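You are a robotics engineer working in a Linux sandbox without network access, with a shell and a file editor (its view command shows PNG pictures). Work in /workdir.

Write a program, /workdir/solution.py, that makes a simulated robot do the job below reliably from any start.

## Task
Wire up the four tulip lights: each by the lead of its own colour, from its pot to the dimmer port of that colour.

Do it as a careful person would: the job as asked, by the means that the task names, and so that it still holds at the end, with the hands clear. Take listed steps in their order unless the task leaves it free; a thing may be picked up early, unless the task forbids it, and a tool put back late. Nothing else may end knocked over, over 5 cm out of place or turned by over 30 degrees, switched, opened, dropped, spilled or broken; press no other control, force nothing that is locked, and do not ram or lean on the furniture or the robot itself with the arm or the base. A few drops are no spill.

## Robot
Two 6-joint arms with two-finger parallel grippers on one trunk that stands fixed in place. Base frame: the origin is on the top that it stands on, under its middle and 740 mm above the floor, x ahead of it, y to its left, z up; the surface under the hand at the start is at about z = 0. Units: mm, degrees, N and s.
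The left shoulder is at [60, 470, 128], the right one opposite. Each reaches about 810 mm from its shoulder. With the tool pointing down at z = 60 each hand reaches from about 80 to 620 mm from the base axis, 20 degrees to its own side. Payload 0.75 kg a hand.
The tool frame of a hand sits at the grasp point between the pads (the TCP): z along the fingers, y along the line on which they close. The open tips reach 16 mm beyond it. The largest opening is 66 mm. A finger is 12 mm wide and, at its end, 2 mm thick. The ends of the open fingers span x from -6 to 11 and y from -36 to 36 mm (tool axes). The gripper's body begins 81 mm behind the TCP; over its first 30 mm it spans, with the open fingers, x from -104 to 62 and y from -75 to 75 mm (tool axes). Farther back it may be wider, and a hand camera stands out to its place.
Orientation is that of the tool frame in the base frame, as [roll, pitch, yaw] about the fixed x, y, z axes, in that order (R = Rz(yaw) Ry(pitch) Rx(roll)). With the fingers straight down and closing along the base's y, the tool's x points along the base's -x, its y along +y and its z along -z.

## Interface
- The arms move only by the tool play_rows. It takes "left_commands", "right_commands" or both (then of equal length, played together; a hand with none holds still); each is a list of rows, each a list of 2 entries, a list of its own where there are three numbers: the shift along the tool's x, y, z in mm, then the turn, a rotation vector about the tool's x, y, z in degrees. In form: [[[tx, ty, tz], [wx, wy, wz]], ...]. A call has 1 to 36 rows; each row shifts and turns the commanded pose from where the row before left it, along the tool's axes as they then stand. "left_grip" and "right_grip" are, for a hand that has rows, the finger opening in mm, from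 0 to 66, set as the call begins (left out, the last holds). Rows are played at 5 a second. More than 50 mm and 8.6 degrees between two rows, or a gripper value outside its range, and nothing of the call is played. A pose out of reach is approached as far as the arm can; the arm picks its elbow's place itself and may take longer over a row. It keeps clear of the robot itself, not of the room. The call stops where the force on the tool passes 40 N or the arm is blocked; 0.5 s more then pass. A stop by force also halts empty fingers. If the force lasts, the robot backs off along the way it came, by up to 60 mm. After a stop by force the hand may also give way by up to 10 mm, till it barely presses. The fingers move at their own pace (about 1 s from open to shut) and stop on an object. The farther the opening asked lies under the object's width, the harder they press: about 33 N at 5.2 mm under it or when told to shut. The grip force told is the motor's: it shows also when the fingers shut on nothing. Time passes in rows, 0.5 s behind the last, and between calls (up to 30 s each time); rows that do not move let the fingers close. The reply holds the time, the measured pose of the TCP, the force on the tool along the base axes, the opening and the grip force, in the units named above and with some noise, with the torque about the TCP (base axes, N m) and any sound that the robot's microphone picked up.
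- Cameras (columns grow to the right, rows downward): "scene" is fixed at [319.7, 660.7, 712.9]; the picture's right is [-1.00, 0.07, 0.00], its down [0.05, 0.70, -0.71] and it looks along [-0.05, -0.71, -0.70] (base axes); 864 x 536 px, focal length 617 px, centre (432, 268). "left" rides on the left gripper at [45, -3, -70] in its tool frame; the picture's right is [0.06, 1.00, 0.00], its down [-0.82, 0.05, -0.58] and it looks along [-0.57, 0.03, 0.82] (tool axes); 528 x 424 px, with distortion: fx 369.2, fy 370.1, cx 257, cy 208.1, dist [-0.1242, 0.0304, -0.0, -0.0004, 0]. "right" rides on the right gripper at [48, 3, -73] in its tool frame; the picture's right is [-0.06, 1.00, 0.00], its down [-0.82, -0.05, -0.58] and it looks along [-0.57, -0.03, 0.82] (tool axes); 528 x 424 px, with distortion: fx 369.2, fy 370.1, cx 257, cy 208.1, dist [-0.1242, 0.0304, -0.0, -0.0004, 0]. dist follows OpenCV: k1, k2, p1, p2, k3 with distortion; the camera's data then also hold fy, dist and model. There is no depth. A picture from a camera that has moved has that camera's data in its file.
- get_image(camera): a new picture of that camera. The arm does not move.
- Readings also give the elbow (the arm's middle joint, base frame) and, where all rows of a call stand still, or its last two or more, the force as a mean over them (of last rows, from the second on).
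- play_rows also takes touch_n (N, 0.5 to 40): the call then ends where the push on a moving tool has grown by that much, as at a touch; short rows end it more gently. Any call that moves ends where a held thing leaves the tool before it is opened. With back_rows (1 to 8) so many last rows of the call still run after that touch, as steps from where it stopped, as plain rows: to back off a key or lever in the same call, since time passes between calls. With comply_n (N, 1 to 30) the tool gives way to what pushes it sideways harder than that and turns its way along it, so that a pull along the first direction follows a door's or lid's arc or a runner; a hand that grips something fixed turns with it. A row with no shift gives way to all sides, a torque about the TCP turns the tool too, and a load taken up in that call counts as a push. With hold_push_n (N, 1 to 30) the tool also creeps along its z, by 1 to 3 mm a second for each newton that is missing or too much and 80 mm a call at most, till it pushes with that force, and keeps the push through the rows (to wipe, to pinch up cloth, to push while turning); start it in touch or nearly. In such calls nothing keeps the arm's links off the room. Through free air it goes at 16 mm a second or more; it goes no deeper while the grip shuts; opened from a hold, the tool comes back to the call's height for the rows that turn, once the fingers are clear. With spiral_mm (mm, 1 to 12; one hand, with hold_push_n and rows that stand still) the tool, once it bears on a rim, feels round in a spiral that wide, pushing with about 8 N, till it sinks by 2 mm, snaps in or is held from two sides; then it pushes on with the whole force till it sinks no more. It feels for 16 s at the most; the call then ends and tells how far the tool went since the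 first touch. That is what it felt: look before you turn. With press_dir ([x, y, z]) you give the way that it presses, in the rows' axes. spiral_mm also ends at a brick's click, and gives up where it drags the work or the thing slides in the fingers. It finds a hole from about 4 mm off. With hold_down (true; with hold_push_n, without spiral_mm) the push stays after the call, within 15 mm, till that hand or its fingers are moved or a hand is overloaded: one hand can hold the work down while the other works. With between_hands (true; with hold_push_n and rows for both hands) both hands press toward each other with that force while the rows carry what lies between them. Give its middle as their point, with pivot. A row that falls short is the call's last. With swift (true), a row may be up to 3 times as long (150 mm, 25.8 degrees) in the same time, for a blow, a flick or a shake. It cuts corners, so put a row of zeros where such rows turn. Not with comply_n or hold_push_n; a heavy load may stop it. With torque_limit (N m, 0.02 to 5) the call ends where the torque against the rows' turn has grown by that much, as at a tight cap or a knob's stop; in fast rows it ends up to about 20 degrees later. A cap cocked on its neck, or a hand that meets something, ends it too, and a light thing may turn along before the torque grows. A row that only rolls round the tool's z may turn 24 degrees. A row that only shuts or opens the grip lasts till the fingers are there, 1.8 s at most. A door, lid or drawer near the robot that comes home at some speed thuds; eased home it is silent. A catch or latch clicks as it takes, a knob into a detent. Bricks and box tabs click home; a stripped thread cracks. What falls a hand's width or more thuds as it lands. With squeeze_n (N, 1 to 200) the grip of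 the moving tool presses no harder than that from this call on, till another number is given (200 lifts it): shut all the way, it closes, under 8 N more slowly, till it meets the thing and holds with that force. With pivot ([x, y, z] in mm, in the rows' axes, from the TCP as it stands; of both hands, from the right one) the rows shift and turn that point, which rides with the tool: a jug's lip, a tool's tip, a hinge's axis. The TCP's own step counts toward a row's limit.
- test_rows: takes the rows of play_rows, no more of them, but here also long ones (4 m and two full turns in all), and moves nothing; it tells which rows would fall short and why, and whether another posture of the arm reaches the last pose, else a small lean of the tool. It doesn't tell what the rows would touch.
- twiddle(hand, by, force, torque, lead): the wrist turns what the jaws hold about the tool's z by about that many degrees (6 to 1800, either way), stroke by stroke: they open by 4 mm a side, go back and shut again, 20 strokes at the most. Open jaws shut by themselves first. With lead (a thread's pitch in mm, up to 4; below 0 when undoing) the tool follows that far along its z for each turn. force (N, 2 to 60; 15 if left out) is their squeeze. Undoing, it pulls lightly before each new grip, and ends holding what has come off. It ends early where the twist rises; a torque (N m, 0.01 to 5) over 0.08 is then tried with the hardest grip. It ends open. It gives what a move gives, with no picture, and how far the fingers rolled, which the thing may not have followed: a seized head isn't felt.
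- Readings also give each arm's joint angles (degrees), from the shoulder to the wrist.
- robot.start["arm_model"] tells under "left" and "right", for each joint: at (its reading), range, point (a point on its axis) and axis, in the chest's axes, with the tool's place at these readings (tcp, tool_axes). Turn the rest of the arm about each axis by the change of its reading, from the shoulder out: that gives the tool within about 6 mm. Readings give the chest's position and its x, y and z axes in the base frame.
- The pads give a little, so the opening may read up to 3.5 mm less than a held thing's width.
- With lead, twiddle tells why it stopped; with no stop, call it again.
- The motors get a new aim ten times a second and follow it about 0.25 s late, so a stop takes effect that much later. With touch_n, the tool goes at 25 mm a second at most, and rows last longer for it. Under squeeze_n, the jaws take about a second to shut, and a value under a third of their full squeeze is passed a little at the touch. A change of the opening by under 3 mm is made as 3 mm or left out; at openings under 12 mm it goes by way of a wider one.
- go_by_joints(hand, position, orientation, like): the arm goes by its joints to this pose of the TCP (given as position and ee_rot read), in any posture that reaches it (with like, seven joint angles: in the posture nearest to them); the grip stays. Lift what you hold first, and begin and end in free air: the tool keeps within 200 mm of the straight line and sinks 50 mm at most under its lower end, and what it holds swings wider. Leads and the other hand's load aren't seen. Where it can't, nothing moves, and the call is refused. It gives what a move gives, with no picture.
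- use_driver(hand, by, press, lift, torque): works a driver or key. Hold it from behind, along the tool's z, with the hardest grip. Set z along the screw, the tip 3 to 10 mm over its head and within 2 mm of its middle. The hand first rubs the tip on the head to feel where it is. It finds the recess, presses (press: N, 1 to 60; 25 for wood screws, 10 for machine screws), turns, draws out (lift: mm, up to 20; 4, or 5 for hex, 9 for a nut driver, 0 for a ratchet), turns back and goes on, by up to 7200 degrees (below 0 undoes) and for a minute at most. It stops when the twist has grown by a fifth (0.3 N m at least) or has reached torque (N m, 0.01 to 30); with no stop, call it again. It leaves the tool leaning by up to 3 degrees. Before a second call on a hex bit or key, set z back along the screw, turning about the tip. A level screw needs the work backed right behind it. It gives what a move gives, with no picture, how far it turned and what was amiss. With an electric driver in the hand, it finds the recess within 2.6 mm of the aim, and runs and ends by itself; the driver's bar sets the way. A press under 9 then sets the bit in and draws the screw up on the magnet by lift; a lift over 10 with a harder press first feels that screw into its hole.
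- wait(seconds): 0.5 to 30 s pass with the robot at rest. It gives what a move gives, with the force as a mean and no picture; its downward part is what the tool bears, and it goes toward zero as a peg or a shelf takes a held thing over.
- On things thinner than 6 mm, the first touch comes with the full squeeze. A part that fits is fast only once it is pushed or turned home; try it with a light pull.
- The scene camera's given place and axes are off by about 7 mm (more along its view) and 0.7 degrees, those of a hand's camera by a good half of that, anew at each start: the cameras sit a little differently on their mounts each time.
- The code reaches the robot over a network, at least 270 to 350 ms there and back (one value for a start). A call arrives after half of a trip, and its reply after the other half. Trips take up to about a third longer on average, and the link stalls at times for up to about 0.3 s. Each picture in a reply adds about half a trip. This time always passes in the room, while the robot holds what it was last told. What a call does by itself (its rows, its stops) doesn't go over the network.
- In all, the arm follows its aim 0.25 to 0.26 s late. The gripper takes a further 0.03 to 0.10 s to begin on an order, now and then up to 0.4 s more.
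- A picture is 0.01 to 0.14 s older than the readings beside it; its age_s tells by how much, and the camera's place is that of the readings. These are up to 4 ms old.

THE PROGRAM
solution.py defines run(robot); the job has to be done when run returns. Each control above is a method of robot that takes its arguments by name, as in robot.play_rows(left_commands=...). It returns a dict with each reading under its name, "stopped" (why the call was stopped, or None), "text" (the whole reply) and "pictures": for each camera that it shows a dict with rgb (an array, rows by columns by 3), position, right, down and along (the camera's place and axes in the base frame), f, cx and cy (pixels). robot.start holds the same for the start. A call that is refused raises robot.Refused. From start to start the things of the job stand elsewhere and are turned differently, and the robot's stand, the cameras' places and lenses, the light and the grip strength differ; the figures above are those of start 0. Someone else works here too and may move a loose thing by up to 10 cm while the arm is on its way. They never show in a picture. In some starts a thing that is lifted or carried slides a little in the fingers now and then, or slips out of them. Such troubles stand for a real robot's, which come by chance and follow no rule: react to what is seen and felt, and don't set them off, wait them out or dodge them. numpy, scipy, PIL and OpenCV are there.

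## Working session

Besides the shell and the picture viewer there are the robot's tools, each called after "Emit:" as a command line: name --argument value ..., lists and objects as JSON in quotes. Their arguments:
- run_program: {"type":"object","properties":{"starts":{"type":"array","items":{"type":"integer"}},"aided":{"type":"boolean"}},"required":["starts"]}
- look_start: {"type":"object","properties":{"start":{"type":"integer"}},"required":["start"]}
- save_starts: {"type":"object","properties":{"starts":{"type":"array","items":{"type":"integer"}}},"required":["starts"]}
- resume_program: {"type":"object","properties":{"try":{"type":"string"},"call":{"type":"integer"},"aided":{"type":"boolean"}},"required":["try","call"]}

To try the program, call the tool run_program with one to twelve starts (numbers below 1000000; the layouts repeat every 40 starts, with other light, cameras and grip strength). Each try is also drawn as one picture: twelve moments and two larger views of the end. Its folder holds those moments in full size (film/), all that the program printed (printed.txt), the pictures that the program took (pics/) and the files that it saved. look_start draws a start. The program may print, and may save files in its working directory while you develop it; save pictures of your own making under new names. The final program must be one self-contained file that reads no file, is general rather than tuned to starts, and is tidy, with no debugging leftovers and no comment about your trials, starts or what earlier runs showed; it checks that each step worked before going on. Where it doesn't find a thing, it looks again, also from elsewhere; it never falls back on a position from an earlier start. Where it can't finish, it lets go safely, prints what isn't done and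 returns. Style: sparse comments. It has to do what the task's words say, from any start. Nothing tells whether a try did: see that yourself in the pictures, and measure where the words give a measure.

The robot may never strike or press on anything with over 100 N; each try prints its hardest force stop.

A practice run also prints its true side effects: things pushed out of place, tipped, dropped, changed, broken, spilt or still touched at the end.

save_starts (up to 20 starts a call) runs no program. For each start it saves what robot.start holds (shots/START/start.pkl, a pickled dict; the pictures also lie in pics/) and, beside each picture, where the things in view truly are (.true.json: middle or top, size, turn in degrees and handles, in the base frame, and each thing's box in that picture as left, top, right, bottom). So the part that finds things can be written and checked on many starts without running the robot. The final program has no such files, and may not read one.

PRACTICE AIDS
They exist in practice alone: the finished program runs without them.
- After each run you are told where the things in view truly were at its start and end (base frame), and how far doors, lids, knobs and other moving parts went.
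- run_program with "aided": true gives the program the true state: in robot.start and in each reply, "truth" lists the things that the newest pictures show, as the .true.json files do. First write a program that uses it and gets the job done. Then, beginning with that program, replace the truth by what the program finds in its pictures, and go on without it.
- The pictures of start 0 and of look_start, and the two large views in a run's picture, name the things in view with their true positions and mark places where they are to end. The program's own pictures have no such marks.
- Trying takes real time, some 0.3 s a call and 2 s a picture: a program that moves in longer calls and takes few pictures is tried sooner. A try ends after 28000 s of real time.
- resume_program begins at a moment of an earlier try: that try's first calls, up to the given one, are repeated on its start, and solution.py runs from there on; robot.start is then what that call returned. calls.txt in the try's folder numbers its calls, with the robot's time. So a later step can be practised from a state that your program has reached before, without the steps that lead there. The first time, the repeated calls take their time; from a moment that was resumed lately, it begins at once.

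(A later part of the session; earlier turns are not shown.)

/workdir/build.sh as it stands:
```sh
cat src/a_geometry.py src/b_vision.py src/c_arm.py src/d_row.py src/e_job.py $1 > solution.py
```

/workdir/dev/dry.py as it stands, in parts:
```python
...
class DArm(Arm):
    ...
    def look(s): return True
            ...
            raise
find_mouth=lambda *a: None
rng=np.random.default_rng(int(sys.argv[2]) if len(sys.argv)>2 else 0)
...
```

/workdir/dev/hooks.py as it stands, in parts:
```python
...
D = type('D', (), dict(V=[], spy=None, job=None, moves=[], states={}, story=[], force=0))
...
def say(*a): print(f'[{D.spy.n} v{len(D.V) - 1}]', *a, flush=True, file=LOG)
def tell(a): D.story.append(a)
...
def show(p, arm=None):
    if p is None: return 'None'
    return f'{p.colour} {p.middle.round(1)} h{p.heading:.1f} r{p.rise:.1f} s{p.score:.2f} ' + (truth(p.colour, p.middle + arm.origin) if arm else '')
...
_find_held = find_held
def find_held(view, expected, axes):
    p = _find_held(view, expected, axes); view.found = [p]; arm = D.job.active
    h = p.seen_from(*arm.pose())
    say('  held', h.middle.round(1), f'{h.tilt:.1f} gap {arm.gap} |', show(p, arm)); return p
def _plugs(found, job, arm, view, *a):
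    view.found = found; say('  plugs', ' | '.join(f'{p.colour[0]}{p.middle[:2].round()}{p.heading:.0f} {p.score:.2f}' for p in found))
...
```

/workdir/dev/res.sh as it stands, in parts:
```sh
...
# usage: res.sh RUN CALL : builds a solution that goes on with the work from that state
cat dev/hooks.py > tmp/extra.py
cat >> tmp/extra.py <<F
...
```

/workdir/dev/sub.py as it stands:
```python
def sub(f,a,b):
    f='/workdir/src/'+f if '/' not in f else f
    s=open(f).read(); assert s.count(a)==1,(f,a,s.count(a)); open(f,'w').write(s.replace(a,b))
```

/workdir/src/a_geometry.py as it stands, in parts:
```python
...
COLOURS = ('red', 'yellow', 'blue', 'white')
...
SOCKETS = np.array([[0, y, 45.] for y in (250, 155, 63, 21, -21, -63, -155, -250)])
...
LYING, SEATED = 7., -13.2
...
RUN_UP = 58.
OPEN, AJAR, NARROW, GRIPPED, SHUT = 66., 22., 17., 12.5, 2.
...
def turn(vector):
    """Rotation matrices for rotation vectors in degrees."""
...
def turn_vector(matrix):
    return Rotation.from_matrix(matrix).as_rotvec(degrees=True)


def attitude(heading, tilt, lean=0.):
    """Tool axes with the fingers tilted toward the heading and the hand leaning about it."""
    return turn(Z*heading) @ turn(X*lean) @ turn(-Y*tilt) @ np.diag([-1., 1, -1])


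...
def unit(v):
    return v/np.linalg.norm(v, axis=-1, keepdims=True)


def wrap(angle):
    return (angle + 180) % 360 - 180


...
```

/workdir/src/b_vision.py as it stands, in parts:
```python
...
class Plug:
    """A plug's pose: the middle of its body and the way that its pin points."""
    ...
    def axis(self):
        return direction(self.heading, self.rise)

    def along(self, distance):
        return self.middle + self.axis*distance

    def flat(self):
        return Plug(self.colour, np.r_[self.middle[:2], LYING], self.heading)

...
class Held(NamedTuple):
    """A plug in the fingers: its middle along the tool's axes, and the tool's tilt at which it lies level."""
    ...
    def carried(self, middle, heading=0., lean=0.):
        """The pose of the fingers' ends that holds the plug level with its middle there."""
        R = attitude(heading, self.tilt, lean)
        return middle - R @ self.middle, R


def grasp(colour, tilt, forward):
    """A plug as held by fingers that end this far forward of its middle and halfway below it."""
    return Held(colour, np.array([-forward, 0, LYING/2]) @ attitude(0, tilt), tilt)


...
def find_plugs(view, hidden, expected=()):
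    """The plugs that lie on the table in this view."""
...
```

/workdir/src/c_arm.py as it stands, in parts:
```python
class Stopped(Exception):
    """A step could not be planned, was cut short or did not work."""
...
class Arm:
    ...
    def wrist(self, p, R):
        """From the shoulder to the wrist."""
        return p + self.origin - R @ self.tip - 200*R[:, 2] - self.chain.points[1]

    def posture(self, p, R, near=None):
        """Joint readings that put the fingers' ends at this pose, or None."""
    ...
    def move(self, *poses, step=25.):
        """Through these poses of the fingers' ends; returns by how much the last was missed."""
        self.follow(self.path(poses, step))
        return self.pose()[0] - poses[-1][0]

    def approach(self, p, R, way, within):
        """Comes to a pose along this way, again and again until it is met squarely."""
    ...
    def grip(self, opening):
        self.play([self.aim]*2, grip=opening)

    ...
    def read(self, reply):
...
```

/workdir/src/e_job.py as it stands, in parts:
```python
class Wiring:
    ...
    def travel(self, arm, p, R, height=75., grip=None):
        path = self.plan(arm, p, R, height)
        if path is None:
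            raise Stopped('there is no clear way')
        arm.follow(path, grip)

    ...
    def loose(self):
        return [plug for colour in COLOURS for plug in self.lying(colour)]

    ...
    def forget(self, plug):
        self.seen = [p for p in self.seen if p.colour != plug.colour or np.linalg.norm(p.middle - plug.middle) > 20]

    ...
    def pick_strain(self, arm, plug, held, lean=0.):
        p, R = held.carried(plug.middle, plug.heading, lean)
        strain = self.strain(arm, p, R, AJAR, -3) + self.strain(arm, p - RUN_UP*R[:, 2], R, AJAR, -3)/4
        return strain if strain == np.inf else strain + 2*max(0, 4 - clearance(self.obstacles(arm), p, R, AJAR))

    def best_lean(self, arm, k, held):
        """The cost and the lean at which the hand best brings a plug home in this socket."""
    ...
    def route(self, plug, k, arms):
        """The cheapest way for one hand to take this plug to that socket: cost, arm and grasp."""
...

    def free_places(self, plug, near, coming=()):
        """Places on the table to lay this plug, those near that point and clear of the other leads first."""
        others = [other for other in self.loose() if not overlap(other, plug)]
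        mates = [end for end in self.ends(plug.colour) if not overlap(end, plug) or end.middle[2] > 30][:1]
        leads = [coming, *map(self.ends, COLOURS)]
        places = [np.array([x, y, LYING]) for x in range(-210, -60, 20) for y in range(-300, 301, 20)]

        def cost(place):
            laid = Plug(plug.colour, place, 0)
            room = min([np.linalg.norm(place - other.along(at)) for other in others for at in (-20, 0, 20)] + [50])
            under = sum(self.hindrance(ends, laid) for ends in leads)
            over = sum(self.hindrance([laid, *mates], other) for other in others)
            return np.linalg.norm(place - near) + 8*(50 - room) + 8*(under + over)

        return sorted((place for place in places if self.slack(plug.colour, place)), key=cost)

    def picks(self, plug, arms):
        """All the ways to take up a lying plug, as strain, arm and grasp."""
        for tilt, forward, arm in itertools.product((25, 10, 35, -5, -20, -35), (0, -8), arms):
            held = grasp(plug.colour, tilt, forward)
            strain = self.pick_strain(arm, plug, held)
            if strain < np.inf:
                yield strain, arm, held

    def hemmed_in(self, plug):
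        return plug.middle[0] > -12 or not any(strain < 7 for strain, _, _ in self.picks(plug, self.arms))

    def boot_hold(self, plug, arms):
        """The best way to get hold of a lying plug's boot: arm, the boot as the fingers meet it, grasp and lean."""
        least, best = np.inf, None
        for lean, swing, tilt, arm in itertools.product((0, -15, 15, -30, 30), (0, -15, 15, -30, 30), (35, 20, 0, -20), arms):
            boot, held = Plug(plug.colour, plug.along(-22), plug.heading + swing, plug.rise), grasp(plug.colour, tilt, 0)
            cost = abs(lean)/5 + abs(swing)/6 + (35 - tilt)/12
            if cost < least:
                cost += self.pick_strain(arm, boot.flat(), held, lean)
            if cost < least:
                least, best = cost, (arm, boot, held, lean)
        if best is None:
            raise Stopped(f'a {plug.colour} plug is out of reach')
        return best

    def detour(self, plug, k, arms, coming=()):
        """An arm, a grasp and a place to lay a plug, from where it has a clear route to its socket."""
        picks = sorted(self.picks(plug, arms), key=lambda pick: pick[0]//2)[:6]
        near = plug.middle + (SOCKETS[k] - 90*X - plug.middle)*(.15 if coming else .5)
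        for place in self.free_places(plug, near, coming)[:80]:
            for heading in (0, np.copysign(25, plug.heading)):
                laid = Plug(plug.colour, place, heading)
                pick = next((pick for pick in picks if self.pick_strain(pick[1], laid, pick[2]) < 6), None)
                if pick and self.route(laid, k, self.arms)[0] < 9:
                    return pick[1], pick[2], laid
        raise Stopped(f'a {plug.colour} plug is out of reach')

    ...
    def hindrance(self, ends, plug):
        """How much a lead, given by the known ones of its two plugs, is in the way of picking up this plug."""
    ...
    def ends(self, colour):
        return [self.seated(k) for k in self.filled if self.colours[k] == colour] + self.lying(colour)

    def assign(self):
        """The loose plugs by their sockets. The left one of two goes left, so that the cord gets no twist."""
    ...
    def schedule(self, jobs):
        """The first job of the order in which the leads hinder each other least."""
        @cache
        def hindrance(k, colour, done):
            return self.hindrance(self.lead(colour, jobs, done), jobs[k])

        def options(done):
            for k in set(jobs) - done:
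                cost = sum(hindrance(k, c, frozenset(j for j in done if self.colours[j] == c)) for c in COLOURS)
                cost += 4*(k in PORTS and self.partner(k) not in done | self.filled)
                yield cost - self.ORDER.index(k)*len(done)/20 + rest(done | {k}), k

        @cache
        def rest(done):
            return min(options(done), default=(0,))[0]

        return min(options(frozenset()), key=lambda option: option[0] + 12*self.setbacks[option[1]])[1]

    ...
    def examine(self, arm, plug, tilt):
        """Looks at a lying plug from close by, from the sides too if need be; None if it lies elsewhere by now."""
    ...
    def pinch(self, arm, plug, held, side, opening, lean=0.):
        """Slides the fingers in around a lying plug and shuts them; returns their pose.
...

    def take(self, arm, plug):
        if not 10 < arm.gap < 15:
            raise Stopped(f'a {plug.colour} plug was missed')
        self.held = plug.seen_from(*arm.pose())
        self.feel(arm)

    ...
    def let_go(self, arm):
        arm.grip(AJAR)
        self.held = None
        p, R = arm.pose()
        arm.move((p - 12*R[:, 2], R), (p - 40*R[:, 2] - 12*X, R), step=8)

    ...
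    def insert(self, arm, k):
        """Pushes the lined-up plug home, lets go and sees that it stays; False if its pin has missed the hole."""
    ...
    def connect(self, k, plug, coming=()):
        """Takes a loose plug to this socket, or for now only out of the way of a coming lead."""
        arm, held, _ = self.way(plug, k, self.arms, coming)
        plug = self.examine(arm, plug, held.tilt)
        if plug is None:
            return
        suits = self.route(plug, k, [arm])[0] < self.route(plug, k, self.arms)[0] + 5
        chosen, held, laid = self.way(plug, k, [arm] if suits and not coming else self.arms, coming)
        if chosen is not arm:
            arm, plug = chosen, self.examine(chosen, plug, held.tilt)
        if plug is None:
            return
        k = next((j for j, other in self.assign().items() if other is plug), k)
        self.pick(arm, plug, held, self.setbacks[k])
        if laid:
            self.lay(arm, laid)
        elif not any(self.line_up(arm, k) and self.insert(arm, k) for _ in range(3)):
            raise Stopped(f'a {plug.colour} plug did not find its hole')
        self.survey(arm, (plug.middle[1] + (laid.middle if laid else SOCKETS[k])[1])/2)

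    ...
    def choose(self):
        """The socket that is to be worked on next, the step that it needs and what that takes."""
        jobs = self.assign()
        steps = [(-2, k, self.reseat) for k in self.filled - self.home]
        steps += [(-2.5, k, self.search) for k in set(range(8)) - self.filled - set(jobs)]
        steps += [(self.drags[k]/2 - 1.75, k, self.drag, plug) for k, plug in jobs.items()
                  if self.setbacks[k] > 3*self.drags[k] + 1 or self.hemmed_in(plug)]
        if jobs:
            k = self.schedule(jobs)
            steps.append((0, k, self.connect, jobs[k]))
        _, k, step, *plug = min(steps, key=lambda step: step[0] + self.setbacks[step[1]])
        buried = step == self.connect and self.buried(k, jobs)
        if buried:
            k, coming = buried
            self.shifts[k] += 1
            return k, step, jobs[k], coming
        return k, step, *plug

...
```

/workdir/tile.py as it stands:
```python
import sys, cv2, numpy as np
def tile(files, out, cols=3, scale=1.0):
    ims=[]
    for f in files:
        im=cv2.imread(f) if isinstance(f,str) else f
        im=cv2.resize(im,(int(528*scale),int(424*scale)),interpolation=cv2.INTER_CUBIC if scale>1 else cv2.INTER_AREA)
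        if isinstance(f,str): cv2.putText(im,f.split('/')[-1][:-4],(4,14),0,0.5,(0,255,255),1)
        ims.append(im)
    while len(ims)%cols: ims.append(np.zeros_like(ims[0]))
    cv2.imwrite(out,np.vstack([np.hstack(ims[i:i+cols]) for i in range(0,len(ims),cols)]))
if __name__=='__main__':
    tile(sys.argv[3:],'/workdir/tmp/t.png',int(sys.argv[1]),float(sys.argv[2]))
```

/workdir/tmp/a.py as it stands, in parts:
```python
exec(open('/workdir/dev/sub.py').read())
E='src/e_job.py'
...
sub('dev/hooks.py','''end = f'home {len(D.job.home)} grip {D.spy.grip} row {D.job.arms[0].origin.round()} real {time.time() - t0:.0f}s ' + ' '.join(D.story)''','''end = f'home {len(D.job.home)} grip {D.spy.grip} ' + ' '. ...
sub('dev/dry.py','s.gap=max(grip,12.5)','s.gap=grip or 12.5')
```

View /workdir/tmp/t.png

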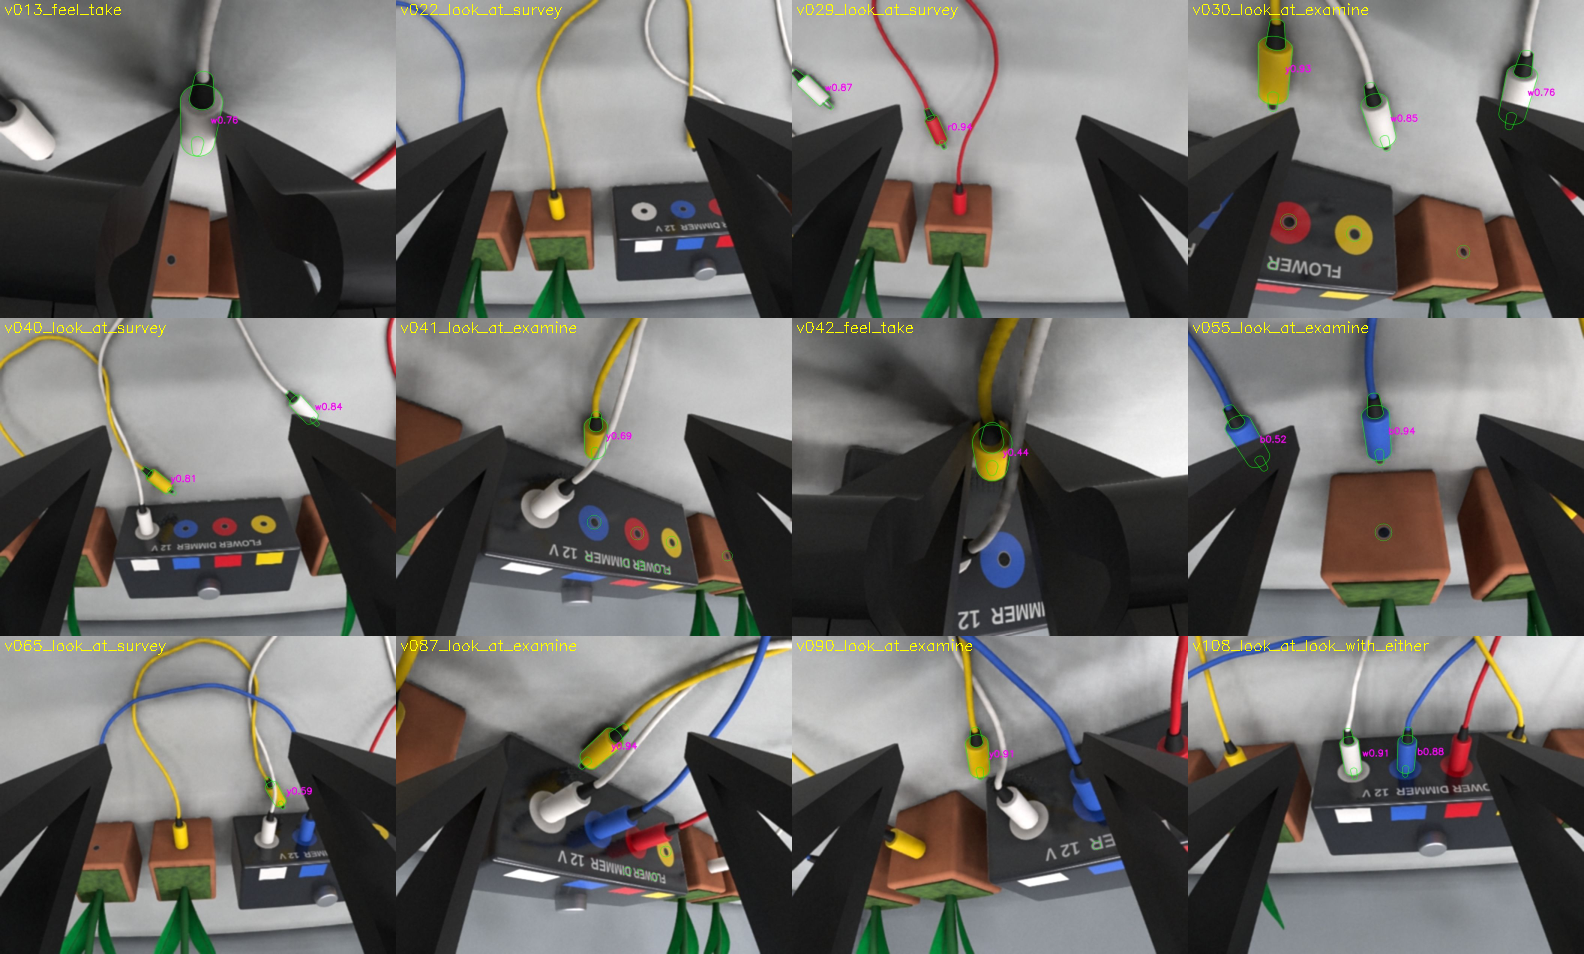

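```bash
cd /workdir && cp -r src tmp/src_v29 && grep -n "grasp(\|held\b" src/e_job.py | cut -c1-170
```

```text
22:        self.held = self.source = None
45:        balls, gap = self.obstacles(arm), AJAR if self.held else OPEN
54:                    and (not self.held or self.slack(self.held.colour, place)))
253:    def pick_strain(self, arm, plug, held, lean=0.):
254:        p, R = held.carried(plug.middle, plug.heading, lean)
258:    def best_lean(self, arm, k, held):
262:            pose = held.carried(self.seated(k).middle, 0, lean)
272:            held, cost = grasp(plug.colour, tilt, forward), abs(tilt - 30)/2 + (3 - forward)
273:            cost += max(0, np.linalg.norm(arm.wrist(*held.carried(SOCKETS[k]))) - 500)/50
275:                cost += self.pick_strain(arm, plug, held)
277:                cost += self.best_lean(arm, k, held)[0]
279:                best = (cost, arm, held)
301:            held = grasp(plug.colour, tilt, forward)
302:            strain = self.pick_strain(arm, plug, held)
304:                yield strain, arm, held
313:            boot, held = Plug(plug.colour, plug.along(-22), plug.heading + swing, plug.rise), grasp(plug.colour, tilt, 0)
316:                cost += self.pick_strain(arm, boot.flat(), held, lean)
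318:                least, best = cost, (arm, boot, held, lean)
337:        _, arm, held = self.route(plug, k, arms)
338:        return (arm, held, None) if arm and not coming else self.detour(plug, k, arms, coming)
349:        pose = grasp(plug.colour, 30, 3).carried(plug.middle, plug.heading)
424:    def pinch(self, arm, plug, held, side, opening, lean=0.):
429:        p, R = held.carried(plug.flat().middle, plug.heading, lean)
447:    def pick(self, arm, plug, held, setbacks):
449:        holds = [held] + [grasp(plug.colour, held.tilt, forward) for forward in (-7, 8)]
451:        for tries, held in enumerate(holds, setbacks):
452:            p, R = self.pinch(arm, plug, held, (0, 8, -8)[tries % 3], NARROW if crowded else AJAR)
453:            if arm.gap < GRIPPED + .4 or held is holds[-1]:
466:        arm, _, held, _ = self.boot_hold(plug, self.arms)
467:        plug = self.examine(arm, plug, held.tilt)
470:        _, boot, held, lean = self.boot_hold(plug, [arm])
471:        p, R = self.pinch(arm, boot, held, (-8, 0, 8)[self.drags[k] % 3], NARROW, lean)
483:        self.held = plug.seen_from(*arm.pose())
490:        plug = find_held(view, self.held.placed(here, axes), axes)
493:        self.held = plug.seen_from(here, axes)
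497:        """Lowers the held plug to this place on the table and lets go."""
498:        R = attitude(laid.heading, np.clip(self.held.tilt, -35, 40))
499:        plug = self.held.placed(np.zeros(3), R)
509:        self.held = None
514:        """Brings the held plug's pin squarely before the socket's hole."""
516:            cost, lean = self.best_lean(arm, k, self.held)
517:            if cost == np.inf or self.held.carried(np.zeros(3))[0][2] > -1:
518:                raise Stopped(f'a {self.held.colour} plug has shifted in the fingers')
524:                self.travel(arm, *self.held.carried(mouth - X*(PIN_END + 40), 0, lean), height)
525:            arm.move(self.held.carried(mouth - X*(PIN_END + 20), 0, lean), step=6)
533:            arm.approach(*self.held.carried(mouth - X*(PIN_END + 2.5), 0, lean), 15*X, .5)
540:        """Presses the held plug straight in, ever harder while it won't go; tells whether it snapped or bottomed.
593:        arm, held, _ = self.way(plug, k, self.arms, coming)
594:        plug = self.examine(arm, plug, held.tilt)
598:        chosen, held, laid = self.way(plug, k, [arm] if suits and not coming else self.arms, coming)
600:            arm, plug = chosen, self.examine(chosen, plug, held.tilt)
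604:        self.pick(arm, plug, held, self.setbacks[k])
619:        held, tries = grasp(self.colours[k], 30, -3), self.setbacks[k]
620:        ways = [(arm, *self.best_lean(arm, k, held)) for arm in self.nearer(SOCKETS[k])]
629:        p, R = held.carried(plug.middle, 0, lean)
638:        """After a setback: leaves a held plug in its socket or on the table, and draws the hand clear."""
643:        self.held = None
646:        if not self.held or arm.gap < 9:
649:        plug = self.held.placed(p, R)
654:        level = grasp(plug.colour, np.clip(self.held.tilt, -35, 40), 0)
```

```bash
cd /workdir && python3 - <<'E'
exec(open('dev/sub.py').read())
sub('src/b_vision.py', '''def grasp(colour, tilt, forward):
    """A plug as held by fingers that end this far forward of its middle and halfway below it."""
    return Held(colour, np.array([-forward, 0, LYING/2]) @ attitude(0, tilt), tilt)
''', '''class Grasp(NamedTuple):
    """How the hand is turned against a lying plug, and how far forward of its middle the fingers end."""
    tilt: float
    forward: float
    swing: float = 0.
    lean: float = 0.

    def pose(self, plug):
        heading = plug.heading + self.swing
        down = attitude(heading, 0, self.lean)[:, 2]
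        return plug.flat().along(self.forward) + down*LYING/2, attitude(heading, self.tilt, self.lean)

    def held(self, colour):
        return Held(colour, np.array([-self.forward, 0, LYING/2]) @ attitude(0, self.tilt), self.tilt)
''')
sub('src/b_vision.py', '''def find_held(view, expected, axes):''', '''def find_nudged(view, plug):
    """A lying plug where it is now, if it has been pushed a little from where it was; else None."""
    clear = np.zeros(view.value.shape, bool)
    for found in find_plugs(view, clear, [plug.flat()]):
        shift = (found.middle - plug.middle) @ turn(Z*plug.heading)
        if found.colour == plug.colour and found.score > .55 and np.linalg.norm(shift) < 30:
            moved = abs(shift[0]) > 4 or abs(shift[1]) > 2.5 or abs(wrap(found.heading - plug.heading)) > 10
            return found if moved else None
    return None


def find_held(view, expected, axes):''')
f='src/e_job.py'
s=open(f).read()
def cut(a,b,new):
    global s
    i=s.index(a); j=s.index(b,i); s=s[:i]+new+s[j:]
cut('    def pick_strain(', '        strain = self.strain(arm, p, R, AJAR, -3)', '''    def pick_strain(self, arm, plug, grasp):
        p, R = grasp.pose(plug)
''')
cut('            held, cost = grasp(plug.colour, tilt, forward)', '    def free_places', '''            grasp, cost = Grasp(tilt, forward), abs(tilt - 30)/2 + (3 - forward)
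            held = grasp.held(plug.colour)
            cost += max(0, np.linalg.norm(arm.wrist(*held.carried(SOCKETS[k]))) - 500)/50
            if cost < best[0]:
                cost += self.pick_strain(arm, plug, grasp)
            if cost < best[0]:
                cost += self.best_lean(arm, k, held)[0]
            if cost < best[0]:
                best = (cost, arm, grasp)
        return best

''')
cut('    def picks(self', '    def detour(', '''    def picks(self, plug, arms):
        """All the ways to take up a lying plug, as strain, arm and grasp."""
        for tilt, forward, arm in itertools.product((25, 10, 35, -5, -20, -35), (0, -8), arms):
            strain = self.pick_strain(arm, plug, Grasp(tilt, forward))
            if strain < np.inf:
                yield strain, arm, Grasp(tilt, forward)

    def hemmed_in(self, k, plug):
        """Whether a plug is better dragged into the open before it is picked up."""
        covered = sum(self.hindrance(self.ends(colour), plug) for colour in COLOURS)
        return (plug.middle[0] > -12 or covered > 100 or self.setbacks[k] > 3*self.drags[k] + 1
                or not any(strain < 7 for strain, _, _ in self.picks(plug, self.arms)))

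    def boot_grasp(self, plug, arms):
        """The arm and the grasp that best get at a lying plug's boot."""
        least, best = np.inf, None
        angles = 0, -15, 15, -30, 30
        for lean, swing, tilt, arm in itertools.product(angles, angles, (35, 20, 0, -20), arms):
            grasp, cost = Grasp(tilt, -22, swing, lean), abs(lean)/5 + abs(swing)/6 + (35 - tilt)/12
            if cost < least:
                cost += self.pick_strain(arm, plug, grasp)
            if cost < least:
                least, best = cost, (arm, grasp)
        if best is None:
            raise Stopped(f'a {plug.colour} plug is out of reach')
        return best

''')
s=s.replace('''        _, arm, held = self.route(plug, k, arms)
        return (arm, held, None) if''','''        _, arm, grasp = self.route(plug, k, arms)
        return (arm, grasp, None) if''')
s=s.replace("pose = grasp(plug.colour, 30, 3).carried(plug.middle, plug.heading)","pose = Grasp(30, 3).pose(plug)")
cut('    def pinch(self', '    def take(self', '''    def pinch(self, arm, plug, grasp, side, opening):
        """Slides the fingers in around a lying plug and shuts them; returns the plug as it then lies.

        They stay together until just over it and may come from one side, so that no cord gets between them.
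        """
        p, R = grasp.pose(plug)
        way, aside = R[:, 2]/-R[2, 2], side*R[:, 1]
        start, height = p - RUN_UP*R[:, 2] + aside, 12 + plug.middle[2] + 12*abs(plug.axis[2])
        if np.linalg.norm(turn_vector(arm.pose()[1].T @ R)) > 25 or np.linalg.norm(arm.pose()[0] - start) > 70:
            self.travel(arm, start, R)
        arm.grip(SHUT)
        arm.move((start, R), *([(p - height*way + aside, R), (p - height*way, R)] if side else []), step=10)
        for _ in range(3):
            arm.approach(p - height*way, R, 10*way, 1.)
            arm.grip(opening)
            nudged = find_nudged(arm.look(), plug)
            if nudged is None:
                break
            if self.pick_strain(arm, nudged, grasp) == np.inf:
                raise Stopped(f'a {plug.colour} plug has been pushed out of reach')
            self.forget(plug)
            self.seen.insert(0, nudged)
            plug, (p, R) = nudged, grasp.pose(nudged)
            way = R[:, 2]/-R[2, 2]
        for _ in range(5):
            miss = arm.move((p, R), step=4)[2]
            if abs(miss) < 1.5:
                break
        if miss > 3.5:
            raise Stopped(f'the fingers do not get down beside a {plug.colour} plug')
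        arm.grip(0)
        return plug

    def pick(self, arm, plug, grasp, setbacks):
        """Takes a plug up. A grip wider than the plug has caught a cord as well; the plug's ends are tried then."""
        grasps = grasp, Grasp(grasp.tilt, -7), Grasp(grasp.tilt, 8)
        crowded = any(0 < np.linalg.norm(other.middle - plug.middle) < 26 for other in self.loose())
        for tries, grasp in enumerate(grasps):
            plug = self.pinch(arm, plug, grasp, (0, 8, -8)[(setbacks + tries) % 3], NARROW if crowded else AJAR)
            deep = arm.pose()[0][2] < plug.middle[2] - 1.3
            if deep and arm.gap < GRIPPED + .4 or tries == 2:
                break
            self.let_go(arm)
        self.forget(plug)
        self.take(arm, plug)
        self.source = plug.middle
        # Backward first, out from under any cord that lies across it.
        p, R = grasp.pose(plug)
        poses = (p + 10*Z - 22*plug.axis, R), (p - RUN_UP*R[:, 2], R)
        arm.move(*poses[arm.posture(*poses[0]) is None:], step=8)

    def drag(self, k, plug):
        """Pulls a plug that is hard to get at into the open by its boot."""
        self.drags[k] += 1
        arm, grasp = self.boot_grasp(plug, self.arms)
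        plug = self.examine(arm, plug, grasp.tilt)
        if plug is None:
            return
        _, grasp = self.boot_grasp(plug, [arm])
        plug = self.pinch(arm, plug, grasp, (-8, 0, 8)[self.drags[k] % 3], NARROW)
        if arm.gap < 2.5:
            raise Stopped(f'the boot of a {plug.colour} plug was missed')
        p, R = grasp.pose(plug)
        pull = -55*unit(plug.flat().axis + 1.2*X)
        arm.move((p + pull + 4*Z, R), step=6)
        self.let_go(arm)
        self.forget(plug)
        self.seen.insert(0, Plug(plug.colour, plug.middle + pull, plug.heading))

''')
cut("        arm, held, _ = self.way(plug, k, self.arms, coming)", "        if laid:\n            self.lay", '''        arm, grasp, _ = self.way(plug, k, self.arms, coming)
        plug = self.examine(arm, plug, grasp.tilt)
        if plug is None:
            return
        suits = self.route(plug, k, [arm])[0] < self.route(plug, k, self.arms)[0] + 5
        chosen, grasp, laid = self.way(plug, k, [arm] if suits and not coming else self.arms, coming)
        if chosen is not arm:
            arm, plug = chosen, self.examine(chosen, plug, grasp.tilt)
        if plug is None:
            return
        k = next((j for j, other in self.assign().items() if other is plug), k)
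        self.pick(arm, plug, grasp, self.setbacks[k])
''')
s=s.replace("held, tries = grasp(self.colours[k], 30, -3), self.setbacks[k]","held, tries = Grasp(30, -3).held(self.colours[k]), self.setbacks[k]")
s=s.replace("level = grasp(plug.colour, np.clip(self.held.tilt, -35, 40), 0)","level = Grasp(np.clip(self.held.tilt, -35, 40), 0)")
s=s.replace('''        steps += [(self.drags[k]/2 - 1.75, k, self.drag, plug) for k, plug in jobs.items()
                  if self.setbacks[k] > 3*self.drags[k] + 1 or self.hemmed_in(plug)]
''','''        steps += [(self.drags[k]/2 - 2.25, k, self.drag, plug) for k, plug in jobs.items() if self.hemmed_in(k, plug)]
''')
s=s.replace("option[0] + 12*self.setbacks[option[1]])[1]","option[0] + 20*(self.setbacks[option[1]]//2))[1]")
open(f,'w').write(s)
sub('dev/hooks.py', "def _plugs(found", '''_find_nudged = find_nudged
def find_nudged(view, plug):
    arm = D.job.active; p = _find_nudged(view, plug)
    view.found = [q for q in find_plugs(view, view.value < -1, [plug.flat()]) if q.colour == plug.colour and np.linalg.norm(q.middle - plug.middle) < 30]
    say('  over', 'NUDGED'*bool(p), *[f'{((q.middle - plug.middle) @ turn(Z*plug.heading)).round(1)} {wrap(q.heading - plug.heading):.0f} ' + show(q, arm) for q in view.found])
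    if p: tell('nudged')
    if not view.found: tell('blind')
    return p
def _plugs(found''')
sub('dev/dry.py', "find_mouth=lambda *a: None", "find_mouth=find_nudged=lambda *a: None")
E
grep -n "grasp(" src/*.py; python3 dev/dry.py plain 0 0 3 18 | cut -c1-200; sh dev/res.sh 032_start34 179
```

```text
src/e_job.py:312:    def boot_grasp(self, plug, arms):
src/e_job.py:481:        arm, grasp = self.boot_grasp(plug, self.arms)
src/e_job.py:485:        _, grasp = self.boot_grasp(plug, [arm])
0 [450.  30.] 8 6s ['shift2[-91. -58.]', 'lay[-90. -20.]'] []
3 [450.  30.] 8 10s ['shift2[-124.  -12.]', 'lay[-90. -40.]', 'P4', 'shift7[ -68. -166.]', 'lay[ -70. -180.]', 'under2:17'] []
```

Emit:
resume_program --try "032_start34" --call 179 --aided true

```text
start 34: the program ran to its end; ended at 829 s after 277 calls; force stops 1, the hardest at 40 N; side effects: none; picture: runs/033_start34/film.png
truly, at the start (base frame, mm): red lead middle [210.0, 157.0, 3.0]; red plug middle [304.0, 222.0, 7.0], turned -73.0 degrees; red plug middle [324.0, 153.0, 7.0], turned -73.0 degrees; white lead middle [217.0, -48.0, 4.0]; white plug middle [284.0, 39.0, 7.0], turned -61.0 degrees; white plug middle [334.0, -22.0, 7.0], turned -58.0 degrees; yellow lead middle [201.0, -80.0, 3.0]; yellow plug middle [318.0, -86.0, 7.0], turned -103.0 degrees; yellow plug middle [290.0, -143.0, 7.0], turned -107.0 degrees; blue lead middle [252.0, -358.0, 3.0]; blue plug middle [360.0, -321.0, 7.0], turned -89.0 degrees; blue plug middle [361.0, -393.0, 7.0], turned -89.0 degrees
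truly, at the end (base frame, mm): red lead middle [290.0, 65.0, 20.0]; red plug middle [385.0, 180.0, 45.0], turned -89.0 degrees; red plug middle [386.0, -49.0, 45.0], turned -90.0 degrees; white lead middle [318.0, -7.0, 27.0]; white plug middle [385.0, 85.0, 44.0], turned -90.0 degrees; white plug middle [385.0, -133.0, 45.0], turned -91.0 degrees; yellow lead middle [289.0, -117.0, 18.0]; yellow plug middle [386.0, -7.0, 45.0], turned -90.0 degrees; yellow plug middle [386.0, -225.0, 45.0], turned -91.0 degrees; blue lead middle [290.0, -205.0, 20.0]; blue plug middle [386.0, -91.0, 45.0], turned -88.0 degrees; blue plug middle [386.0, -320.0, 45.0], turned -91.0 degrees
home 8 grip 33.7 | d2 under144 nudged nudged nudged | c2 R !46:g has shifted in the fingers lay | c2 R F22 | c1 L24 F26 | c3 L lean-10 F22 | c4 R F10 | c7 R F6 | inspect x5:-15.0
```

```bash
cd /workdir && R=runs/033_start34; grep -E '===|STOPPED|examined|  gap|lay |>>.*stopped|over' $R/log.txt | cut -c1-170; F=$(ls $R/*pinch* | head -6); python3 tile.py 4 .75 $(ls $R/v00[0-9]* | head -9) $(ls $R/*pinch* | tail -3)
```

```text
[0 v-1] === drag 2 yellow [-35.9 -46.9   6.9] h38.8 r-0.8 s0.81  144.28240152822173
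[6 v2] examined yellow [-37.  -46.4   7. ] h32.8 r-1.2 s0.80 T[-12.9  -3.   -2.7] h36 r-7
[12 v3]   over NUDGED [ 7.3 -0.3 -0. ] -9 yellow [-30.8 -42.7   7. ] h23.9 r-1.0 s0.89 T[-13.1  -1.7  -3.7] h24 r-2
[16 v4]   over NUDGED [6.4 1.7 0. ] -6 yellow [-25.6 -38.5   7. ] h18.1 r0.9 s0.89 T[-12.3  -1.8  -4.7] h18 r0
[20 v5]   over NUDGED [ 6.1  6.4 -0.3] 1 yellow [-21.7 -30.5   6.7] h19.5 r0.0 s0.64 T[-12.2  -1.8  -4.4] h20 r0
[23 v5]   gap 6.2
[26 v5] === connect 2 yellow [-76.1 -39.    6.7] h19.5 r0.0 s0.00  0.0
[28 v6] examined yellow [-70.1 -39.9   6.9] h18.6 r-0.8 s0.67 T[-11.6  -1.4  -4.7] h19 r-1
[34 v7]   over  [-0.3 -0.1 -0.2] 0 yellow [-70.4 -40.    6.7] h18.7 r-1.1 s0.72 T[-11.4  -1.2  -4.5] h19 r-1
[36 v7]   gap 12.5
[46 v10] connect STOPPED a yellow plug has shifted in the fingers
[46 v10] recover
[48 v10] lay yellow [-70. -40.   7.] h-0.1 r0.0 s0.00 
[54 v10] === connect 2 yellow [-70. -40.   7.] h-0.1 r0.0 s0.00  0.0
[56 v11] examined yellow [-73.3 -39.9   6.7] h-2.5 r-2.3 s0.93 T[-12.5  -1.3  -3.6] h-2 r-4
[61 v12]   over  [-0.2  0.   0.1] -0 yellow [-73.5 -39.8   6.8] h-2.5 r-2.7 s0.92 T[-12.3  -1.4  -3.7] h-2 r-4
[63 v12]   gap 12.5
[96 v22] === connect 1 white [-134.3   91.1    6.8] h61.0 r-1.1 s0.81  0.0
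[99 v23] examined white [-133.9   90.5    7. ] h61.2 r-0.6 s0.77 T[11.5  1.5 -2.1] h61 r0
[107 v24]   over  [-0.   0.4  0. ] -0 white [-134.2   90.6    7. ] h61.1 r-0.5 s0.78 T[11.8  1.3 -2.2] h61 r0
[109 v24]   gap 12.5
[146 v35] === connect 3 red [-73.9 221.6   6.9] h22.7 r-0.9 s0.88  0.0
[148 v36] examined red [-74.3 222.3   6.8] h20.7 r-0.0 s0.93 T[11.7  1.7 -1.9] h21 r0
[153 v37]   over  [ 0.2 -0.1  0.1] -0 red [-74.  222.2   6.9] h20.6 r0.1 s0.93 T[11.5  1.7 -2. ] h21 r0
[155 v37]   gap 12.5
   >> 181 stopped in row 3 (left hand): the force on the tool passed its limit at 40 N (the readings are from after the 
[188 v46] === connect 4 blue [ -39.1 -250.9    6.9] h0.1 r-0.4 s0.88  0.0
[191 v47] examined blue [ -38.9 -251.2    6.9] h0.9 r0.3 s0.94 T[-11.8  -0.9  -4.9] h1 r0
[199 v48]   over  [-0.3  0.2  0. ] -0 blue [ -39.3 -251.     6.9] h0.9 r0.2 s0.94 T[-11.5  -1.1  -4.9] h1 r0
[201 v48]   gap 12.5
[229 v54] === connect 7 blue [ -38.3 -322.7    6.9] h-0.9 r-0.8 s0.92  0.0
[231 v55] examined blue [ -38.1 -297.9    6.7] h-64.9 r0.0 s0.93 T[-11.6  -0.1  -4.8] h-65 r0
[237 v56]   over  [-0.3 -0.8  0.1] -0 blue [ -39.  -298.     6.9] h-65.2 r0.1 s0.93 T[-10.8  -0.1  -5. ] h-65 r0
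[239 v56]   gap 12.5
[266 v61] === inspect
[277 v65] END home 8 grip 33.7 | d2 under144 nudged nudged nudged | c2 R !46:g has shifted in the fingers lay | c2 R F22 | c1 L24 F26 | c3 L lean-10 F22 | c4 R F10 | c7 R
```

View /workdir/tmp/t.png

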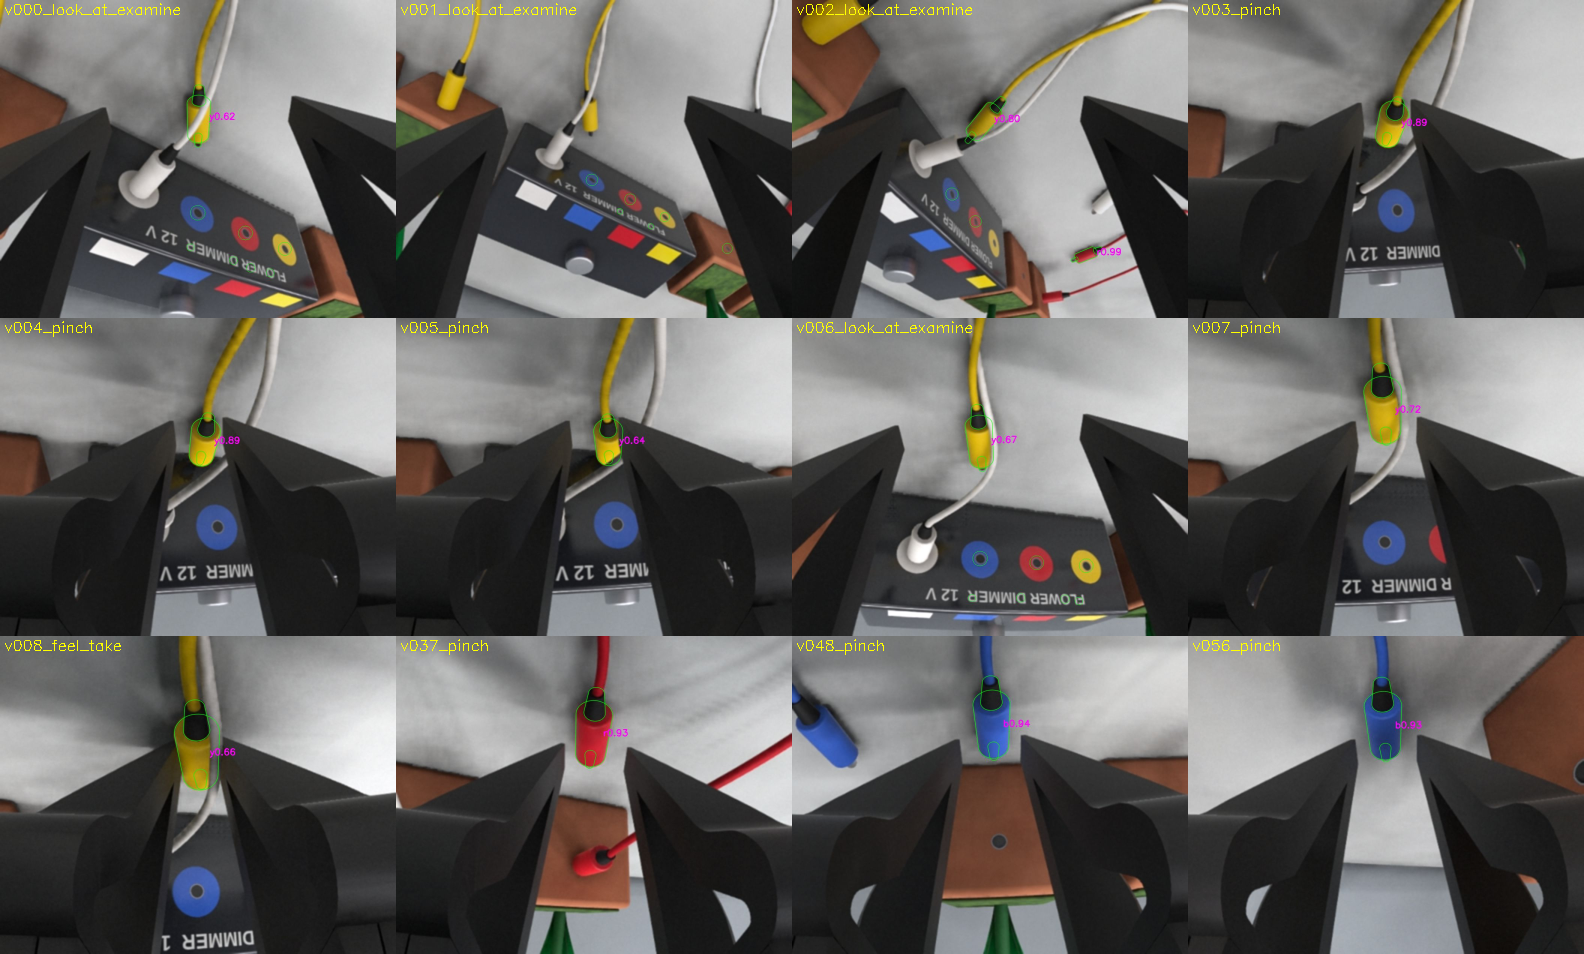

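```bash
cd /workdir && python3 - <<'E'
f='src/e_job.py'
s=open(f).read()
def cut(a,b,new):
    global s
    i=s.index(a); j=s.index(b,i); s=s[:i]+new+s[j:]
cut("        way, aside = R[:, 2]/-R[2, 2], side*R[:, 1]", "        for _ in range(5):\n            miss", '''        way, aside = R[:, 2]/-R[2, 2], side*R[:, 1]
        start, over = p - RUN_UP*R[:, 2] + aside, p - (12 + plug.middle[2] + 12*abs(plug.axis[2]))*way
        if np.linalg.norm(turn_vector(arm.pose()[1].T @ R)) > 25 or np.linalg.norm(arm.pose()[0] - start) > 70:
            self.travel(arm, start, R)
        arm.grip(SHUT)
        arm.move((start, R), *([(over + aside, R), (over, R)] if side else []), step=10)
        arm.approach(over, R, 10*way, 1.)
        arm.grip(opening)
        nudged = find_nudged(arm.look(), plug)
        if nudged:
            self.forget(plug)
            self.seen.insert(0, nudged)
            if self.pick_strain(arm, nudged, grasp) == np.inf:
                raise Stopped(f'a {plug.colour} plug has been pushed out of reach')
            plug, (p, R) = nudged, grasp.pose(nudged)
            arm.move((p - 16*R[:, 2], R), step=5)
''')
open(f,'w').write(s)
E
sh build.sh dev/hooks.py; python3 dev/dry.py plain 0 18
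```

```text
(no output)
```

Emit:
run_program --starts '[34,9,13,3]' --aided true

```text
start 34: the program ran to its end; ended at 727 s after 411 calls; force stops 1, the hardest at 40 N; side effects: none; picture: runs/034_start34/film.png
truly, at the start (base frame, mm): red lead middle [210.0, 157.0, 3.0]; red plug middle [304.0, 222.0, 7.0], turned -73.0 degrees; red plug middle [324.0, 153.0, 7.0], turned -73.0 degrees; white lead middle [217.0, -48.0, 4.0]; white plug middle [284.0, 39.0, 7.0], turned -61.0 degrees; white plug middle [334.0, -22.0, 7.0], turned -58.0 degrees; yellow lead middle [201.0, -80.0, 3.0]; yellow plug middle [318.0, -86.0, 7.0], turned -103.0 degrees; yellow plug middle [290.0, -143.0, 7.0], turned -107.0 degrees; blue lead middle [252.0, -358.0, 3.0]; blue plug middle [360.0, -321.0, 7.0], turned -89.0 degrees; blue plug middle [361.0, -393.0, 7.0], turned -89.0 degrees
truly, at the end (base frame, mm): red lead middle [290.0, 65.0, 21.0]; red plug middle [386.0, 180.0, 45.0], turned -90.0 degrees; red plug middle [386.0, -49.0, 45.0], turned -90.0 degrees; white lead middle [291.0, -21.0, 17.0]; white plug middle [386.0, 85.0, 45.0], turned -90.0 degrees; white plug middle [385.0, -133.0, 44.0], turned -90.0 degrees; yellow lead middle [290.0, -116.0, 18.0]; yellow plug middle [386.0, -7.0, 45.0], turned -90.0 degrees; yellow plug middle [386.0, -225.0, 45.0], turned -90.0 degrees; blue lead middle [290.0, -204.0, 20.0]; blue plug middle [386.0, -91.0, 45.0], turned -90.0 degrees; blue plug middle [386.0, -320.0, 45.0], turned -90.0 degrees
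home 8 grip 33.9 | c1 L nomouth F26 | c6 R F14 | c5 R F22 | c2 moved | c2 under78 R nudged !174:has been pushed out of reach search | d2 under135 blind | c2 under74 R F18 | c0 L F10 | c3 L lean-10 F18 | c4 R F14 | c7 R F10 | inspect x5:-14.8

start 9: the program ran to its end; ended at 885 s after 493 calls; force stops 1, the hardest at 40 N; side effects: none; picture: runs/034_start9/film.png
truly, at the start (base frame, mm): red lead middle [213.0, 255.0, 3.0]; red plug middle [326.0, 264.0, 7.0], turned -103.0 degrees; red plug middle [310.0, 194.0, 7.0], turned -103.0 degrees; white lead middle [210.0, 21.0, 3.0]; white plug middle [319.0, 57.0, 7.0], turned -90.0 degrees; white plug middle [319.0, -15.0, 7.0], turned -90.0 degrees; yellow lead middle [225.0, -51.0, 4.0]; yellow plug middle [340.0, -59.0, 7.0], turned -113.0 degrees; yellow plug middle [311.0, -126.0, 7.0], turned -113.0 degrees; blue lead middle [156.0, -183.0, 3.0]; blue plug middle [270.0, -176.0, 7.0], turned -105.0 degrees; blue plug middle [252.0, -245.0, 7.0], turned -105.0 degrees
truly, at the end (base frame, mm): red lead middle [299.0, 84.0, 28.0]; red plug middle [385.0, 229.0, 45.0], turned -87.0 degrees; red plug middle [385.0, 1.0, 45.0], turned -88.0 degrees; white lead middle [295.0, 32.0, 23.0]; white plug middle [386.0, 135.0, 45.0], turned -90.0 degrees; white plug middle [386.0, -83.0, 45.0], turned -90.0 degrees; yellow lead middle [301.0, -54.0, 15.0]; yellow plug middle [385.0, 43.0, 45.0], turned -90.0 degrees; yellow plug middle [386.0, -175.0, 45.0], turned -90.0 degrees; blue lead middle [290.0, -157.0, 20.0]; blue plug middle [386.0, -41.0, 45.0], turned -89.0 degrees; blue plug middle [386.0, -270.0, 45.0], turned -91.0 degrees
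home 8 grip 33.9 | c1 L F22 | c2 L F26 | d5 under144 nudged !132:t of a white plug was missed search | d5 under170 !160:id not get where it was sent search | c0 L F22 | c3 L F10 | c7 R F10 | c4 R F22 | c6 R F14 | c5 under58 R blind blind !399:a white plug was missed search | d5 under144 | c5 under9 R !435:pose is now the measured one lay | c5 R F14 | inspect x2:-14.9

start 13: the program ran to its end; ended at 611 s after 354 calls; force stops 0; side effects: none; picture: runs/034_start13/film.png
truly, at the start (base frame, mm): red lead middle [223.0, 214.0, 3.0]; red plug middle [333.0, 247.0, 7.0], turned -91.0 degrees; red plug middle [331.0, 176.0, 7.0], turned -91.0 degrees; white lead middle [226.0, -18.0, 3.0]; white plug middle [319.0, 49.0, 7.0], turned -72.0 degrees; white plug middle [341.0, -20.0, 7.0], turned -72.0 degrees; yellow lead middle [233.0, -156.0, 3.0]; yellow plug middle [328.0, -91.0, 7.0], turned -73.0 degrees; yellow plug middle [347.0, -160.0, 7.0], turned -72.0 degrees; blue lead middle [191.0, -233.0, 3.0]; blue plug middle [300.0, -166.0, 7.0], turned -68.0 degrees; blue plug middle [289.0, -239.0, 7.0], turned -71.0 degrees
truly, at the end (base frame, mm): red lead middle [290.0, 115.0, 22.0]; red plug middle [386.0, 230.0, 45.0], turned -90.0 degrees; red plug middle [386.0, 1.0, 45.0], turned -90.0 degrees; white lead middle [289.0, 27.0, 20.0]; white plug middle [386.0, 135.0, 45.0], turned -90.0 degrees; white plug middle [386.0, -83.0, 45.0], turned -91.0 degrees; yellow lead middle [288.0, -67.0, 21.0]; yellow plug middle [386.0, 43.0, 45.0], turned -90.0 degrees; yellow plug middle [386.0, -175.0, 45.0], turned -90.0 degrees; blue lead middle [290.0, -154.0, 19.0]; blue plug middle [386.0, -41.0, 45.0], turned -89.0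 degrees; blue plug middle [386.0, -270.0, 45.0], turned -90.0 degrees
home 8 grip 34.1 | c1 L nomouth F10 | c6 R F22 | c4 under19 R F14 | c2 R lean10 F14 | c7 R nomouth F10 | c5 under4 R F26 | c0 L F14 | c3 L F18 | inspect

start 3: the program ran to its end; ended at 732 s after 405 calls; force stops 1, the hardest at 40 N; side effects: none; picture: runs/034_start3/film.png
truly, at the start (base frame, mm): red lead middle [293.0, 274.0, 3.0]; red plug middle [397.0, 323.0, 7.0], turned -83.0 degrees; red plug middle [406.0, 252.0, 7.0], turned -83.0 degrees; white lead middle [263.0, 86.0, 3.0]; white plug middle [366.0, 135.0, 7.0], turned -82.0 degrees; white plug middle [376.0, 64.0, 7.0], turned -82.0 degrees; yellow lead middle [214.0, 3.0, 4.0]; yellow plug middle [326.0, 18.0, 7.0], turned -99.0 degrees; yellow plug middle [317.0, -50.0, 7.0], turned -102.0 degrees; blue lead middle [288.0, -71.0, 3.0]; blue plug middle [402.0, -67.0, 7.0], turned -106.0 degrees; blue plug middle [382.0, -136.0, 7.0], turned -106.0 degrees
truly, at the end (base frame, mm): red lead middle [339.0, 165.0, 22.0]; red plug middle [436.0, 280.0, 45.0], turned -90.0 degrees; red plug middle [436.0, 51.0, 45.0], turned -89.0 degrees; white lead middle [339.0, 77.0, 20.0]; white plug middle [436.0, 185.0, 45.0], turned -89.0 degrees; white plug middle [436.0, -33.0, 45.0], turned -90.0 degrees; yellow lead middle [338.0, -19.0, 20.0]; yellow plug middle [436.0, 93.0, 45.0], turned -89.0 degrees; yellow plug middle [436.0, -125.0, 45.0], turned -91.0 degrees; blue lead middle [341.0, -101.0, 19.0]; blue plug middle [436.0, 9.0, 45.0], turned -90.0 degrees; blue plug middle [436.0, -220.0, 45.0], turned -90.0 degrees
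home 8 grip 31.8 | c1 L F10 | shift2 L25 lay | c4 R lean10 F14 | c5 L lean-10 F18 | shift7 R25 lay | c6 R F10 | c2 under74 L F14 | c0 L F18 | c3 L F14 | c7 R F14 | inspect
```

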